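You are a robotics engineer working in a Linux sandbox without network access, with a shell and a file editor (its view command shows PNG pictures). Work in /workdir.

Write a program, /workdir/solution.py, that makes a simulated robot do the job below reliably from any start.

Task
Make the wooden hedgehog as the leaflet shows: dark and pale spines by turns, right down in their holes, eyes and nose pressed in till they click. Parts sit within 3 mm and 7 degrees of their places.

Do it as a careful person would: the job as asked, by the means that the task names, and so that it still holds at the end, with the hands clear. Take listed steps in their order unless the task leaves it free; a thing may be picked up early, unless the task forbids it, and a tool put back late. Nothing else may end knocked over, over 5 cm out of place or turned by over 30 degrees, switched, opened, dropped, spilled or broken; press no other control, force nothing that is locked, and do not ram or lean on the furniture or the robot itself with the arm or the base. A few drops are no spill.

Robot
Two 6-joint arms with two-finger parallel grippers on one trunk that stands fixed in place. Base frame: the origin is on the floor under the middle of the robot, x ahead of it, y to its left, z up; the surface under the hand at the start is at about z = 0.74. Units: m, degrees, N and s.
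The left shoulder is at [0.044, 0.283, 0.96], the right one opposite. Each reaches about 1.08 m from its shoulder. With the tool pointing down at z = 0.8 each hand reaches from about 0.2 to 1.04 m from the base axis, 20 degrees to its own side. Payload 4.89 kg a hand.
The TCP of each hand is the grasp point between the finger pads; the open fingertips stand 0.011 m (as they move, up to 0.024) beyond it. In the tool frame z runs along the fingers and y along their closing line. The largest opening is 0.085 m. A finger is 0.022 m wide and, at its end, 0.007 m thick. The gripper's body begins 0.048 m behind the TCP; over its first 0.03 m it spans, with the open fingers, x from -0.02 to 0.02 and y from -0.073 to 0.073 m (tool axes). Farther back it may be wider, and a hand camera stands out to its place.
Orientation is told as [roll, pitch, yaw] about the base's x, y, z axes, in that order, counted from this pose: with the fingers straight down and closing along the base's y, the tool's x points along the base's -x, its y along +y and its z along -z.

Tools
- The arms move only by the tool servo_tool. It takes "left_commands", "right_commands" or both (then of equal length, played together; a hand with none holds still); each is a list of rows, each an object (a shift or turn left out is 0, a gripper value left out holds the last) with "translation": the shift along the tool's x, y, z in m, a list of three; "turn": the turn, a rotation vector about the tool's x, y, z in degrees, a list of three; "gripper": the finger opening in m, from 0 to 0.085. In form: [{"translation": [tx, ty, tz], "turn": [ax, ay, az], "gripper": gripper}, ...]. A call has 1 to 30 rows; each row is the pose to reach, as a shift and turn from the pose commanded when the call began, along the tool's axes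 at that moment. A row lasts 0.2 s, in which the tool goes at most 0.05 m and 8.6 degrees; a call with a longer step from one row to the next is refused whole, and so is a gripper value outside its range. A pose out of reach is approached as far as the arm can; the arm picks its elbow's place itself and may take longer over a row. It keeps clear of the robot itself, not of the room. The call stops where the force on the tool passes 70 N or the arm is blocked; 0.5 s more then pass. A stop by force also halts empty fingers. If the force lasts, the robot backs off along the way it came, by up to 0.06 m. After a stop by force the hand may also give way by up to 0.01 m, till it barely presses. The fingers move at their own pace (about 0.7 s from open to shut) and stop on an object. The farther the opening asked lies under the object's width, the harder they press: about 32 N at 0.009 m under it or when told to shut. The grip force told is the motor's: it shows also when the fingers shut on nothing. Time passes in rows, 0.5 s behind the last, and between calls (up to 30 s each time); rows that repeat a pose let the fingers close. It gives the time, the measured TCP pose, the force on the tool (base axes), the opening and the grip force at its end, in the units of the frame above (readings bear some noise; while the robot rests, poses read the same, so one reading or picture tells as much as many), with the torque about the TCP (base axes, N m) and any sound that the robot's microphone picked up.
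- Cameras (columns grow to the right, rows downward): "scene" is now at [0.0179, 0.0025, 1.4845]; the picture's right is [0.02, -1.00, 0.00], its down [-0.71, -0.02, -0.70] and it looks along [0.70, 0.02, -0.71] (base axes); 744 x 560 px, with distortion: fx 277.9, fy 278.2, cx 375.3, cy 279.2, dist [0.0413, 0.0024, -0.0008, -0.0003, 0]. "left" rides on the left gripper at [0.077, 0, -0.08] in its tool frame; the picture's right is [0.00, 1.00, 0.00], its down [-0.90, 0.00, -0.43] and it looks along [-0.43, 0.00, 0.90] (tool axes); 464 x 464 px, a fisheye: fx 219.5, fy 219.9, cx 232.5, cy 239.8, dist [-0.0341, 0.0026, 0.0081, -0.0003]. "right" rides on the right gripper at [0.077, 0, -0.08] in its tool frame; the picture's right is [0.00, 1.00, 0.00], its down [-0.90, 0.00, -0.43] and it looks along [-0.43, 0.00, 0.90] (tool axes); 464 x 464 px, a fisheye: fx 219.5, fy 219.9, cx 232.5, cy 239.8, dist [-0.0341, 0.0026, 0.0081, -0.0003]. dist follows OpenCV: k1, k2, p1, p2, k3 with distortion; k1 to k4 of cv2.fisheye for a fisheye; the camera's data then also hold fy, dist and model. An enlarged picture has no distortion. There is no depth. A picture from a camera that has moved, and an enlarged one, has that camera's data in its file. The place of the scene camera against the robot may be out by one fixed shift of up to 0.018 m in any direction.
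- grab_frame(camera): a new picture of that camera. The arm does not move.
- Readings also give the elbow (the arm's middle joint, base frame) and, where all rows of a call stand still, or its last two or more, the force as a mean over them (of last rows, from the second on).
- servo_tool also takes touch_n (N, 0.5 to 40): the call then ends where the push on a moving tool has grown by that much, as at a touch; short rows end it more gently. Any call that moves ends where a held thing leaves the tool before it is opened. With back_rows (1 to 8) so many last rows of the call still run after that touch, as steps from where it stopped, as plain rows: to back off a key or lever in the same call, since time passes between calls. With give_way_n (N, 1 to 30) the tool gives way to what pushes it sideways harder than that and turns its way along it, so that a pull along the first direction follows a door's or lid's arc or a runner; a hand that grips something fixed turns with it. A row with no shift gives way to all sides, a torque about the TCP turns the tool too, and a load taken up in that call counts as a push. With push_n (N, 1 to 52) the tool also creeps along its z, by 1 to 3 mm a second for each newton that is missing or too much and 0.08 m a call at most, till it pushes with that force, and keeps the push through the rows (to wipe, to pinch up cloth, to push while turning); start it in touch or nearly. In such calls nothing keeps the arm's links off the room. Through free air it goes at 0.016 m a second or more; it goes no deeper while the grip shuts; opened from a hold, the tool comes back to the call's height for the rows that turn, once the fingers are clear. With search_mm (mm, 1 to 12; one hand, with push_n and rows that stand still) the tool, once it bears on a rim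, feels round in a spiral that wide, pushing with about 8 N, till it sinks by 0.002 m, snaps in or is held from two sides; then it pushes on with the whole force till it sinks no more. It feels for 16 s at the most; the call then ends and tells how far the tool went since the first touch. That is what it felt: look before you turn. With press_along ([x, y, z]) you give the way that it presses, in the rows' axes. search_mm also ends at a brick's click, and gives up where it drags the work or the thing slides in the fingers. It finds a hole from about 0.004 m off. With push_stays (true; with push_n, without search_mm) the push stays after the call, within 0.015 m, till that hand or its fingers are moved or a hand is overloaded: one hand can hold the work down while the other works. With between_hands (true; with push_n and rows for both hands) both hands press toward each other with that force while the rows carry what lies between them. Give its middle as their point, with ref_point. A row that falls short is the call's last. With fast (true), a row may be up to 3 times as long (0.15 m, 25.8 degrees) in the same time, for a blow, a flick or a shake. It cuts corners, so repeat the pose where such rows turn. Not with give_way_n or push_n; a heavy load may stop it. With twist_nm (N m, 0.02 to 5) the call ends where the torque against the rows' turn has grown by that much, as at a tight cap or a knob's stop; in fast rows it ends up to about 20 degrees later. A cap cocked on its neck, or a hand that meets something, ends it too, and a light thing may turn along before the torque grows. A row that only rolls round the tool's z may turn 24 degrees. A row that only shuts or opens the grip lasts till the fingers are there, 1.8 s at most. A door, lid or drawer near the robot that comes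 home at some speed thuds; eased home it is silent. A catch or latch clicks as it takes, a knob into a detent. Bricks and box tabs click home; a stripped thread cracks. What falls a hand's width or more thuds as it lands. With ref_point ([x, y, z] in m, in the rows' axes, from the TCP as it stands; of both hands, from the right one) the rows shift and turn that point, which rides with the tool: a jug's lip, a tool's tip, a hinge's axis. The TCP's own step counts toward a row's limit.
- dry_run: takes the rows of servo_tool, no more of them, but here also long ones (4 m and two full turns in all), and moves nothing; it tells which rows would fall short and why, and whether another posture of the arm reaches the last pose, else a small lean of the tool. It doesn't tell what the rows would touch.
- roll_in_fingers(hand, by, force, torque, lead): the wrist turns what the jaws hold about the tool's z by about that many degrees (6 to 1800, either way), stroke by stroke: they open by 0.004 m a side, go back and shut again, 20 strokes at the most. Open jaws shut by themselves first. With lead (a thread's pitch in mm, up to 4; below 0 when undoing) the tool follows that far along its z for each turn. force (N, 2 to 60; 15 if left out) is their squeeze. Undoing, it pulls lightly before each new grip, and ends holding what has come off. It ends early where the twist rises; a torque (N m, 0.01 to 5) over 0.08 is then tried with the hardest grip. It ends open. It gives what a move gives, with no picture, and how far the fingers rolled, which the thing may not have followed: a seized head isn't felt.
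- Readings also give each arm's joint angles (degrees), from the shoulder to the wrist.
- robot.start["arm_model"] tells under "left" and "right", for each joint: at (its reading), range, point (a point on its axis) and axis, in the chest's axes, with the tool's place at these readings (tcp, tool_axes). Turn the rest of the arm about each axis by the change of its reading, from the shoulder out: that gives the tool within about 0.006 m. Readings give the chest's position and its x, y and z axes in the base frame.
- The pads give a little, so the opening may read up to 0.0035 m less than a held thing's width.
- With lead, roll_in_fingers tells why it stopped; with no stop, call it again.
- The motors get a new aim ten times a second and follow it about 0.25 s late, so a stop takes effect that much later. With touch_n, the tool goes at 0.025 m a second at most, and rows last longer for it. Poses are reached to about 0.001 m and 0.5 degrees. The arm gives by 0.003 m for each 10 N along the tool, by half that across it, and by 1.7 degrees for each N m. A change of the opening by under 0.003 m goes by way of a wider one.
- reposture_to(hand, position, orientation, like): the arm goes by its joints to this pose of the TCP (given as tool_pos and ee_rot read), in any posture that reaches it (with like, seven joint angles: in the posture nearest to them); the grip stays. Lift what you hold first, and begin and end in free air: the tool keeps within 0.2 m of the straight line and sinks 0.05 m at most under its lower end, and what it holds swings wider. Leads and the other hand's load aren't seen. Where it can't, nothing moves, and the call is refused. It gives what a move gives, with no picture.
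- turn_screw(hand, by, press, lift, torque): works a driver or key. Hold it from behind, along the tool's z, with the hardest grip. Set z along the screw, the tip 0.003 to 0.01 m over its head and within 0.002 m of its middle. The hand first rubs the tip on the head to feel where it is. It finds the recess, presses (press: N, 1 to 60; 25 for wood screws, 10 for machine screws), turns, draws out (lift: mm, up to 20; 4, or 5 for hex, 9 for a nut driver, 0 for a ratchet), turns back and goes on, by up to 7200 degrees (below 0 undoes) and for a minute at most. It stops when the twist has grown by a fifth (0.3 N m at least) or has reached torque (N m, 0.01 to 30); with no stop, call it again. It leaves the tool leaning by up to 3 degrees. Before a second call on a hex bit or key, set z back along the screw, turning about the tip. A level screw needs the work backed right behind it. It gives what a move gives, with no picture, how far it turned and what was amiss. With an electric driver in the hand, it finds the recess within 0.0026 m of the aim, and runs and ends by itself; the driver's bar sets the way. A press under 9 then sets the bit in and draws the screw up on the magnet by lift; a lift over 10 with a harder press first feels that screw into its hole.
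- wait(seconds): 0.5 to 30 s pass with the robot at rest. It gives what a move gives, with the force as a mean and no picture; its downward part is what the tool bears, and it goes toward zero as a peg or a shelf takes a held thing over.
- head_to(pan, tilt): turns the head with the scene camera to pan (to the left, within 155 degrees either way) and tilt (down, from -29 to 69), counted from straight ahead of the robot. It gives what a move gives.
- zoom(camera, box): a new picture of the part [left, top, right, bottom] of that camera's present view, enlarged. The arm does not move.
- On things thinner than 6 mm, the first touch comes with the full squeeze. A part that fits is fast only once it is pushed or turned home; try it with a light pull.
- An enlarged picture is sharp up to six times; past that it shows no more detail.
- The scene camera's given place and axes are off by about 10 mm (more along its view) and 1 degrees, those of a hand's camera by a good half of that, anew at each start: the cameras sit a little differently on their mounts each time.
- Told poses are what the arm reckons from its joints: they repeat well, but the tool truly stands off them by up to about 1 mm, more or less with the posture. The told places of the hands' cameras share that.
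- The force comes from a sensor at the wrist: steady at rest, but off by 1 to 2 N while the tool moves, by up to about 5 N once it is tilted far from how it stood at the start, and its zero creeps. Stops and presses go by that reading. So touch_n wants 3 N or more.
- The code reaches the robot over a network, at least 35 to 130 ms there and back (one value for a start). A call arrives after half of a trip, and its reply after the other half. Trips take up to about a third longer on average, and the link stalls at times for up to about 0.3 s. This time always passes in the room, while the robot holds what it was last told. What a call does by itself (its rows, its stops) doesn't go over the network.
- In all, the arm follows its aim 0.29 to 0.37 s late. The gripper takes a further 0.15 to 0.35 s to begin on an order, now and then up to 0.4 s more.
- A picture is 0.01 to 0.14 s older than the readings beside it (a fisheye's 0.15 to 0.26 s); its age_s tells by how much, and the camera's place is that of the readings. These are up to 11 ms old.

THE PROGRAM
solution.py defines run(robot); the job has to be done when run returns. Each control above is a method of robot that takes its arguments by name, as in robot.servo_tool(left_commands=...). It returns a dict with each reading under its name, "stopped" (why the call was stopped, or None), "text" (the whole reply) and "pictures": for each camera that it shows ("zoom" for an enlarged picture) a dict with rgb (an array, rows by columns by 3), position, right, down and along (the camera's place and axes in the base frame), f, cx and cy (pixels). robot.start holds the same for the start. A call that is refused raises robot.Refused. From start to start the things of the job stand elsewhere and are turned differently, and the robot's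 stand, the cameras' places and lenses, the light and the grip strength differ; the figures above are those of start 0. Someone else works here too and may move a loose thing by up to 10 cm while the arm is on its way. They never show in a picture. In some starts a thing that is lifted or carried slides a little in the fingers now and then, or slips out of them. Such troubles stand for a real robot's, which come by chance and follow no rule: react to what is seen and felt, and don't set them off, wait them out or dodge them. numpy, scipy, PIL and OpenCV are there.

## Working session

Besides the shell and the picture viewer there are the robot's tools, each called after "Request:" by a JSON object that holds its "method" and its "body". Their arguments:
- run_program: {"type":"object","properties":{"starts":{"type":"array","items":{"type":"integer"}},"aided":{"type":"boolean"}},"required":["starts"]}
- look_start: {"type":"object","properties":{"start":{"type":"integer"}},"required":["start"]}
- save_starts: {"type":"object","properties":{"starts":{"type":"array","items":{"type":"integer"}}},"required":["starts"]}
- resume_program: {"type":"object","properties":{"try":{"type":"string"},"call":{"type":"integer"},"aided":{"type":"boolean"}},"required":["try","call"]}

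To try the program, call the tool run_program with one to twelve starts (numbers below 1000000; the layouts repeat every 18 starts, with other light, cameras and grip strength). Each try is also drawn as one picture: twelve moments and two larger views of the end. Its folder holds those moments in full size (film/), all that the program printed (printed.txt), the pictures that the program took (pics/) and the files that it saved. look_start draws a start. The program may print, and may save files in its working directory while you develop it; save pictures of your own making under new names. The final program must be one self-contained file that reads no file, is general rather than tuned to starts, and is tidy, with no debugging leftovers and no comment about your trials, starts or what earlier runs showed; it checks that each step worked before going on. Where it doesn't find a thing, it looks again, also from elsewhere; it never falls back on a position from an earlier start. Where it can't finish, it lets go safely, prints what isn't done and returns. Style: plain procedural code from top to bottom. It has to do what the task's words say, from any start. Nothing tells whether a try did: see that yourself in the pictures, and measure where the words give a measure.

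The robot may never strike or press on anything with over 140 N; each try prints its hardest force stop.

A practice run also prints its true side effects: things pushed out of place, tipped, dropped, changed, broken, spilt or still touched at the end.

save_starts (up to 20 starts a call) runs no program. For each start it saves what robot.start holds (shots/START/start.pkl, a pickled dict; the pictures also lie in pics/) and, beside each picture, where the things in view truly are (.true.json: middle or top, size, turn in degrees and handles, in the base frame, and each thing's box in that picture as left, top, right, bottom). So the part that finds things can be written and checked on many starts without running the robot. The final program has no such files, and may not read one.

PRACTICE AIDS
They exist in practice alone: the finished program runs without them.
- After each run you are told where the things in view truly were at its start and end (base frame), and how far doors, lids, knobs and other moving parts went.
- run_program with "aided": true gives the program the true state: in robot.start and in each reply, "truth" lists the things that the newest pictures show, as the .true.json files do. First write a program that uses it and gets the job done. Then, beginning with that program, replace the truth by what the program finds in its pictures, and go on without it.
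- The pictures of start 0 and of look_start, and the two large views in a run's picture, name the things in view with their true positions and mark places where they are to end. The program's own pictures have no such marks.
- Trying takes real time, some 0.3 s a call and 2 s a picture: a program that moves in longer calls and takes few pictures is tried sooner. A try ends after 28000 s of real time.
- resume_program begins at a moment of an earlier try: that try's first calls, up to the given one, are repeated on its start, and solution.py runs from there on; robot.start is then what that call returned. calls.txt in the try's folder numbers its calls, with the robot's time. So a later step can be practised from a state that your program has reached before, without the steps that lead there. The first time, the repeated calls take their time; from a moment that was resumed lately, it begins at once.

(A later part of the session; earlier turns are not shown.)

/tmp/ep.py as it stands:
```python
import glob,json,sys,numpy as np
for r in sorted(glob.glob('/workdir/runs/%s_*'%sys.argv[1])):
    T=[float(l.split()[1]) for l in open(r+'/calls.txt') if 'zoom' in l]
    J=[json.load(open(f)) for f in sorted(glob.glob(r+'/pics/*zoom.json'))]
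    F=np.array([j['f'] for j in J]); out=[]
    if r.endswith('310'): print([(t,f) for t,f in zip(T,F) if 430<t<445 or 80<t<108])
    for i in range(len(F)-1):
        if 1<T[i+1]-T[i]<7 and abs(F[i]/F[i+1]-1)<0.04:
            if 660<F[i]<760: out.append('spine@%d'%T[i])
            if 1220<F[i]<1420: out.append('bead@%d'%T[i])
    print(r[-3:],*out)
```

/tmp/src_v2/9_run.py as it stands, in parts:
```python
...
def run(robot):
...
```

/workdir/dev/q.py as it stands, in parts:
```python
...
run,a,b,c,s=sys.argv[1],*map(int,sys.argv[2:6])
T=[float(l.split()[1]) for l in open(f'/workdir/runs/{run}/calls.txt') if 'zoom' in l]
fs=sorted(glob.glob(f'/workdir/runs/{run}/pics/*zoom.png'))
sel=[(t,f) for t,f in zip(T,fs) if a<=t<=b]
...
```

Request:
{"method": "run_program", "body": {"starts": [312,313,314,315,316,317]}}

```text
start 312: the program ran to its end; ended at 748 s after 419 calls; force stops 0; side effects: none; picture: runs/033_start312/film.png
truly, at the start (base frame, m): hedgehog body middle [0.79, -0.019, 0.77], turned 34.0 degrees; walnut spine middle [0.79, 0.195, 0.782], turned -90.0 degrees; maple spine middle [0.79, -0.175, 0.782], turned -90.0 degrees; walnut spine middle [0.79, 0.155, 0.782], turned -90.0 degrees; maple spine middle [0.79, -0.215, 0.782], turned -90.0 degrees; walnut spine middle [0.832, 0.195, 0.782], turned -90.0 degrees; maple spine middle [0.832, -0.175, 0.782], turned -90.0 degrees; walnut spine middle [0.832, 0.155, 0.782], turned -90.0 degrees; maple spine middle [0.832, -0.215, 0.782], turned -90.0 degrees; walnut spine middle [0.874, 0.195, 0.782], turned -90.0 degrees; maple spine middle [0.874, -0.175, 0.782], turned -90.0 degrees; walnut spine middle [0.874, 0.155, 0.782], turned -90.0 degrees; maple spine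 middle [0.874, -0.215, 0.782], turned -90.0 degrees; glass nose middle [0.712, -0.132, 0.752], turned -46.0 degrees; bog oak bowl middle [0.742, -0.314, 0.78], turned -94.0 degrees; olive bowl middle [0.747, -0.384, 0.78], turned -98.0 degrees
truly, at the end (base frame, m): hedgehog body middle [0.742, 0.007, 0.77], turned 156.0 degrees; walnut spine middle [0.737, -0.023, 0.813], turned -131.0 degrees; maple spine middle [0.709, -0.016, 0.815], turned -97.0 degrees; walnut spine middle [0.761, 0.03, 0.813], turned -35.0 degrees; maple spine middle [0.75, 0.003, 0.819], turned -119.0 degrees; walnut spine middle [0.723, 0.016, 0.823], turned -65.0 degrees; maple spine middle [0.696, 0.028, 0.819], turned -124.0 degrees; walnut spine middle [0.684, -0.002, 0.812], turned -64.0 degrees; maple spine middle [0.737, 0.046, 0.815], turned -144.0 degrees; walnut spine middle [0.711, 0.056, 0.812], turned -112.0 degrees; maple spine middle [0.687, 0.061, 0.802], turned -172.0 degrees; walnut spine middle [0.673, 0.038, 0.807], turned -99.0 degrees; maple spine middle [0.665, 0.013, 0.802], turned -104.0 degrees; glass eye middle [0.783, 0.002, 0.777], turned -128.0 degrees; glass eye middle [0.772, -0.021, 0.777], turned 94.0 degrees; glass nose middle [0.805, -0.022, 0.769], turned 119.0 degrees
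The hedgehog is built.

start 313: the program ran to its end; ended at 692 s after 413 calls; force stops 0; side effects: none; picture: runs/033_start313/film.png
truly, at the start (base frame, m): hedgehog body middle [0.757, 0.012, 0.77], turned -160.0 degrees; walnut spine middle [0.79, 0.195, 0.782], turned -90.0 degrees; maple spine middle [0.79, -0.175, 0.782], turned -90.0 degrees; walnut spine middle [0.79, 0.155, 0.782], turned -90.0 degrees; maple spine middle [0.79, -0.215, 0.782], turned -90.0 degrees; walnut spine middle [0.832, 0.195, 0.782], turned -90.0 degrees; maple spine middle [0.832, -0.175, 0.782], turned -90.0 degrees; walnut spine middle [0.832, 0.155, 0.782], turned -90.0 degrees; maple spine middle [0.832, -0.215, 0.782], turned -90.0 degrees; walnut spine middle [0.874, 0.195, 0.782], turned -90.0 degrees; maple spine middle [0.874, -0.175, 0.782], turned -90.0 degrees; walnut spine middle [0.874, 0.155, 0.782], turned -90.0 degrees; maple spine middle [0.874, -0.215, 0.782], turned -90.0 degrees; glass eye middle [0.71, 0.198, 0.75], turned -21.0 degrees; glass eye middle [0.68, 0.25, 0.75], turned 128.0 degrees; glass nose middle [0.75, -0.14, 0.752], turned 157.0 degrees
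truly, at the end (base frame, m): hedgehog body middle [0.753, -0.03, 0.77], turned 151.0 degrees; walnut spine middle [0.774, -0.008, 0.813], turned -144.0 degrees; maple spine middle [0.718, -0.049, 0.815], turned -100.0 degrees; walnut spine middle [0.745, -0.059, 0.813], turned -76.0 degrees; maple spine middle [0.761, -0.034, 0.819], turned -120.0 degrees; walnut spine middle [0.735, -0.02, 0.823], turned -71.0 degrees; maple spine middle [0.709, -0.005, 0.819], turned -129.0 degrees; walnut spine middle [0.695, -0.034, 0.812], turned -64.0 degrees; maple spine middle [0.752, 0.01, 0.815], turned -19.0 degrees; walnut spine middle [0.727, 0.022, 0.812], turned -120.0 degrees; maple spine middle [0.703, 0.029, 0.802], turned 3.0 degrees; walnut spine middle [0.687, 0.007, 0.807], turned -106.0 degrees; maple spine middle [0.677, -0.017, 0.802], turned -108.0 degrees; glass eye middle [0.793, -0.038, 0.777], turned 167.0 degrees; glass eye middle [0.781, -0.06, 0.777], turned 79.0 degrees; glass nose middle [0.813, -0.064, 0.769], turned 40.0 degrees
The hedgehog is built.

start 314: the program ran to its end; ended at 863 s after 454 calls; force stops 0; side effects: none; picture: runs/033_start314/film.png
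truly, at the start (base frame, m): hedgehog body middle [0.835, -0.015, 0.77], turned -84.0 degrees; walnut spine middle [0.79, 0.195, 0.782], turned -90.0 degrees; maple spine middle [0.79, -0.175, 0.782], turned -90.0 degrees; walnut spine middle [0.79, 0.155, 0.782], turned -90.0 degrees; maple spine middle [0.79, -0.215, 0.782], turned -90.0 degrees; walnut spine middle [0.832, 0.195, 0.782], turned -90.0 degrees; maple spine middle [0.832, -0.175, 0.782], turned -90.0 degrees; walnut spine middle [0.832, 0.155, 0.782], turned -90.0 degrees; maple spine middle [0.832, -0.215, 0.782], turned -90.0 degrees; walnut spine middle [0.874, 0.195, 0.782], turned -90.0 degrees; maple spine middle [0.874, -0.175, 0.782], turned -90.0 degrees; walnut spine middle [0.874, 0.155, 0.782], turned -90.0 degrees; maple spine middle [0.874, -0.215, 0.782], turned -90.0 degrees; glass nose middle [0.665, -0.134, 0.752], turned -143.0 degrees; lid of the green pipe box middle [0.38, 0.8, 0.843], turned 0.0 degrees; lid of the white pipe box middle [0.49, 0.8, 0.843], turned 0.0 degrees
truly, at the end (base frame, m): hedgehog body middle [0.729, 0.048, 0.77], turned -125.0 degrees; walnut spine middle [0.757, 0.037, 0.813], turned -89.0 degrees; maple spine middle [0.745, 0.01, 0.815], turned -19.0 degrees; walnut spine middle [0.71, 0.071, 0.813], turned -111.0 degrees; maple spine middle [0.735, 0.055, 0.819], turned -70.0 degrees; walnut spine middle [0.717, 0.03, 0.823], turned 0.0 degrees; maple spine middle [0.7, 0.007, 0.819], turned -64.0 degrees; walnut spine middle [0.727, -0.011, 0.812], turned -162.0 degrees; maple spine middle [0.689, 0.051, 0.815], turned -111.0 degrees; walnut spine middle [0.675, 0.027, 0.812], turned -39.0 degrees; maple spine middle [0.666, 0.004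, 0.802], turned -93.0 degrees; walnut spine middle [0.685, -0.014, 0.807], turned -25.0 degrees; maple spine middle [0.709, -0.027, 0.802], turned -23.0 degrees; glass eye middle [0.742, 0.087, 0.777], turned -16.0 degrees; glass eye middle [0.762, 0.072, 0.777], turned 66.0 degrees; glass nose middle [0.769, 0.104, 0.769], turned 110.0 degrees
The hedgehog is built.

start 315: the program ran to its end; ended at 892 s after 467 calls; force stops 0; side effects: none; picture: runs/033_start315/film.png
truly, at the start (base frame, m): hedgehog body middle [0.772, -0.041, 0.77], turned -79.0 degrees; walnut spine middle [0.74, 0.145, 0.782], turned -90.0 degrees; maple spine middle [0.74, -0.225, 0.782], turned -90.0 degrees; walnut spine middle [0.74, 0.105, 0.782], turned -90.0 degrees; maple spine middle [0.74, -0.265, 0.782], turned -90.0 degrees; walnut spine middle [0.782, 0.145, 0.782], turned -90.0 degrees; maple spine middle [0.782, -0.225, 0.782], turned -90.0 degrees; walnut spine middle [0.782, 0.105, 0.782], turned -90.0 degrees; maple spine middle [0.782, -0.265, 0.782], turned -90.0 degrees; walnut spine middle [0.824, 0.145, 0.782], turned -90.0 degrees; maple spine middle [0.824, -0.225, 0.782], turned -90.0 degrees; walnut spine middle [0.824, 0.105, 0.782], turned -90.0 degrees; maple spine middle [0.824, -0.265, 0.782], turned -90.0 degrees; glass eye middle [0.696, 0.145, 0.761], turned -90.0 degrees; glass eye middle [0.667, 0.0, 0.75], turned -164.0 degrees; glass nose middle [0.673, -0.307, 0.752], turned -103.0 degrees
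truly, at the end (base frame, m): hedgehog body middle [0.728, -0.051, 0.77], turned 137.0 degrees; walnut spine middle [0.714, -0.078, 0.813], turned -36.0 degrees; maple spine middle [0.689, -0.062, 0.815], turned -116.0 degrees; walnut spine middle [0.753, -0.035, 0.813], turned -67.0 degrees; maple spine middle [0.735, -0.057, 0.819], turned -117.0 degrees; walnut spine middle [0.712, -0.037, 0.823], turned -81.0 degrees; maple spine middle [0.691, -0.017, 0.819], turned -136.0 degrees; walnut spine middle [0.67, -0.042, 0.812], turned -88.0 degrees; maple spine middle [0.736, -0.011, 0.815], turned -29.0 degrees; walnut spine middle [0.714, 0.006, 0.812], turned -133.0 degrees; maple spine middle [0.693, 0.018, 0.802], turned -10.0 degrees; walnut spine middle [0.672, 0.0, 0.807], turned -118.0 degrees; maple spine middle [0.656, -0.021, 0.802], turned -30.0 degrees; glass eye middle [0.765, -0.068, 0.777], turned 96.0 degrees; glass eye middle [0.748, -0.086, 0.777], turned -33.0 degrees; glass nose middle [0.779, -0.098, 0.769], turned -33.0 degrees
The hedgehog is built.

start 316: the program ran to its end; ended at 1007 s after 519 calls; force stops 0; side effects: none; picture: runs/033_start316/film.png
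truly, at the start (base frame, m): hedgehog body middle [0.716, -0.021, 0.77], turned -100.0 degrees; walnut spine middle [0.74, 0.195, 0.782], turned -90.0 degrees; maple spine middle [0.74, -0.175, 0.782], turned -90.0 degrees; walnut spine middle [0.74, 0.155, 0.782], turned -90.0 degrees; maple spine middle [0.74, -0.215, 0.782], turned -90.0 degrees; walnut spine middle [0.782, 0.195, 0.782], turned -90.0 degrees; maple spine middle [0.782, -0.175, 0.782], turned -90.0 degrees; walnut spine middle [0.782, 0.155, 0.782], turned -90.0 degrees; maple spine middle [0.782, -0.215, 0.782], turned -90.0 degrees; walnut spine middle [0.824, 0.195, 0.782], turned -90.0 degrees; maple spine middle [0.824, -0.175, 0.782], turned -90.0 degrees; walnut spine middle [0.824, 0.155, 0.782], turned -90.0 degrees; maple spine middle [0.824, -0.215, 0.782], turned -90.0 degrees; glass eye middle [0.629, 0.183, 0.75], turned -177.0 degrees; glass eye middle [0.7, 0.123, 0.745], turned 7.0 degrees; glass nose middle [0.623, -0.148, 0.752], turned -138.0 degrees
truly, at the end (base frame, m): hedgehog body middle [0.657, 0.067, 0.77], turned -71.0 degrees; walnut spine middle [0.627, 0.064, 0.813], turned 81.0 degrees; maple spine middle [0.696, 0.058, 0.815], turned -145.0 degrees; walnut spine middle [0.682, 0.083, 0.813], turned -127.0 degrees; maple spine middle [0.654, 0.075, 0.819], turned -119.0 degrees; walnut spine middle [0.664, 0.046, 0.823], turned -98.0 degrees; maple spine middle [0.673, 0.019, 0.819], turned -166.0 degrees; walnut spine middle [0.703, 0.031, 0.812], turned -110.0 degrees; maple spine middle [0.631, 0.035, 0.815], turned -56.0 degrees; walnut spine middle [0.681, -0.005, 0.807], turned -176.0 degrees; maple spine middle [0.706, 0.006, 0.802], turned -149.0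 degrees; walnut spine middle [0.642, 0.01, 0.812], turned -159.0 degrees; maple spine middle [0.656, -0.011, 0.802], turned -34.0 degrees; glass eye middle [0.632, 0.099, 0.777], turned 161.0 degrees; glass eye middle [0.656, 0.107, 0.777], turned -83.0 degrees; glass nose middle [0.634, 0.131, 0.769], turned -75.0 degrees
The hedgehog is built.

start 317: the program ran to its end; ended at 785 s after 430 calls; force stops 0; side effects: none; picture: runs/033_start317/film.png
truly, at the start (base frame, m): hedgehog body middle [0.723, 0.004, 0.77], turned -32.0 degrees; walnut spine middle [0.74, 0.195, 0.782], turned -90.0 degrees; maple spine middle [0.74, -0.175, 0.782], turned -90.0 degrees; walnut spine middle [0.74, 0.155, 0.782], turned -90.0 degrees; maple spine middle [0.74, -0.215, 0.782], turned -90.0 degrees; walnut spine middle [0.782, 0.195, 0.782], turned -90.0 degrees; maple spine middle [0.782, -0.175, 0.782], turned -90.0 degrees; walnut spine middle [0.782, 0.155, 0.782], turned -90.0 degrees; maple spine middle [0.782, -0.215, 0.782], turned -90.0 degrees; walnut spine middle [0.824, 0.195, 0.782], turned -90.0 degrees; maple spine middle [0.824, -0.175, 0.782], turned -90.0 degrees; walnut spine middle [0.824, 0.155, 0.782], turned -90.0 degrees; maple spine middle [0.824, -0.215, 0.782], turned -90.0 degrees; glass eye middle [0.623, 0.226, 0.75], turned 8.0 degrees; glass eye middle [0.676, 0.273, 0.75], turned 118.0 degrees; glass nose middle [0.628, -0.117, 0.752], turned -32.0 degrees
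truly, at the end (base frame, m): hedgehog body middle [0.743, -0.022, 0.77], turned 144.0 degrees; walnut spine middle [0.731, -0.049, 0.813], turned -36.0 degrees; maple spine middle [0.705, -0.037, 0.815], turned -110.0 degrees; walnut spine middle [0.766, -0.003, 0.813], turned -53.0 degrees; maple spine middle [0.75, -0.027, 0.819], turned -119.0 degrees; walnut spine middle [0.725, -0.009, 0.823], turned -77.0 degrees; maple spine middle [0.746, 0.018, 0.815], turned -130.0 degrees; walnut spine middle [0.684, -0.019, 0.812], turned -71.0 degrees; maple spine middle [0.701, 0.008, 0.819], turned -130.0 degrees; walnut spine middle [0.722, 0.033, 0.812], turned -131.0 degrees; maple spine middle [0.699, 0.042, 0.802], turned 0.0 degrees; walnut spine middle [0.681, 0.023, 0.807], turned 56.0 degrees; maple spine middle [0.668, 0.0, 0.802], turned -115.0 degrees; glass eye middle [0.781, -0.034, 0.777], turned -156.0 degrees; glass eye middle [0.766, -0.054, 0.777], turned -113.0 degrees; glass nose middle [0.798, -0.062, 0.769], turned 83.0 degrees
The hedgehog is built.
```

```bash
cd /workdir && python3 /tmp/ep.py 033; python3 - <<'E'
import glob,cv2,numpy as np
def pics(run,a,b,n):
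    T=[float(l.split()[1]) for l in open(f'/workdir/runs/{run}/calls.txt') if 'zoom' in l]
    fs=sorted(glob.glob(f'/workdir/runs/{run}/pics/*zoom.png')); ims=[]
    for t,f in [(t,f) for t,f in zip(T,fs) if a<=t<=b][:n]:
        im=cv2.resize(cv2.imread(f),(120,120),interpolation=cv2.INTER_AREA); cv2.putText(im,'%s %d'%(run[-3:],t),(3,12),0,.4,(0,255,255),1); ims.append(im)
    return ims+[np.zeros((120,120,3),np.uint8)]*(n-len(ims))
ims=[]
for r in sorted(glob.glob('/workdir/runs/033_*')):
    fs=sorted(glob.glob(r+'/pics/*zoom*.png'))
    im=cv2.imread(fs[-4]); h=im.shape[0]; im=cv2.resize(im[h//10:-h//10,h//10:-h//10],(300,300),interpolation=cv2.INTER_AREA); cv2.putText(im,r[-3:],(4,16),0,.55,(0,0,255),2); ims.append(im)
small=pics('032_start309',95,260,30)+pics('032_start300',655,670,5)+pics('032_start302',230,250,5)+pics('032_start311',648,665,5)
cv2.imwrite('/tmp/end.png',np.vstack([np.hstack(ims)]+[np.hstack(small[i:i+15]) for i in range(0,len(small),15)]))
E
```

```text
312 bead@85 bead@99
313 bead@98 bead@103 bead@108 bead@110 bead@123 bead@152
314 bead@102
315 bead@97 spine@707
316 bead@101 bead@104 bead@106
317 bead@87 bead@99 bead@101 bead@104 bead@106 spine@592
```

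View /tmp/end.png

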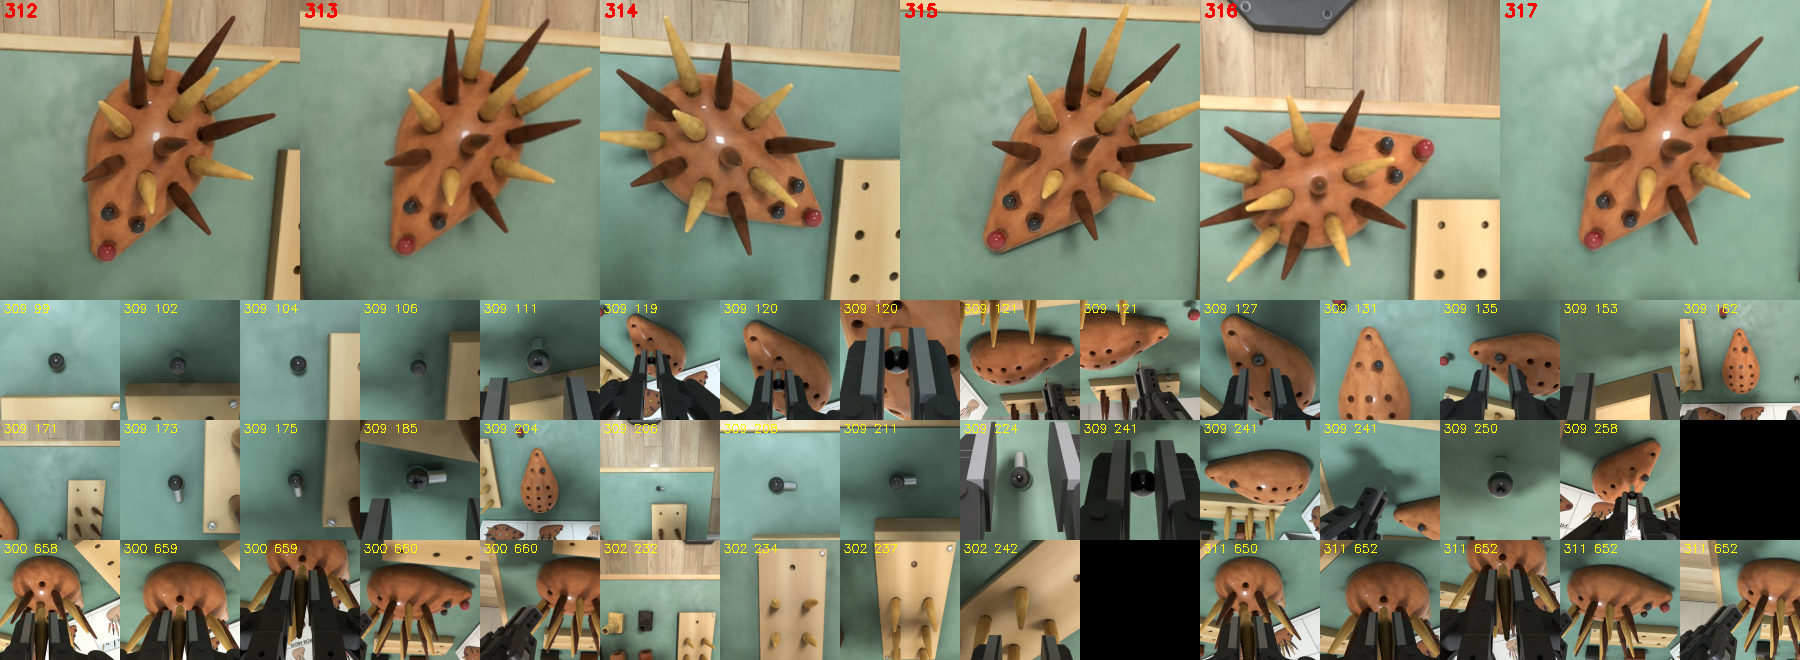

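```bash
cd /workdir && cmp solution.py /tmp/final_v2.py && echo same && wc -l solution.py && python3 -c "import ast;ast.parse(open('solution.py').read());print('parses')" && grep -nE "open\(|imwrite|pickle|truth|np\.load" solution.py | head
```

```text
same
2085 solution.py
parses
```

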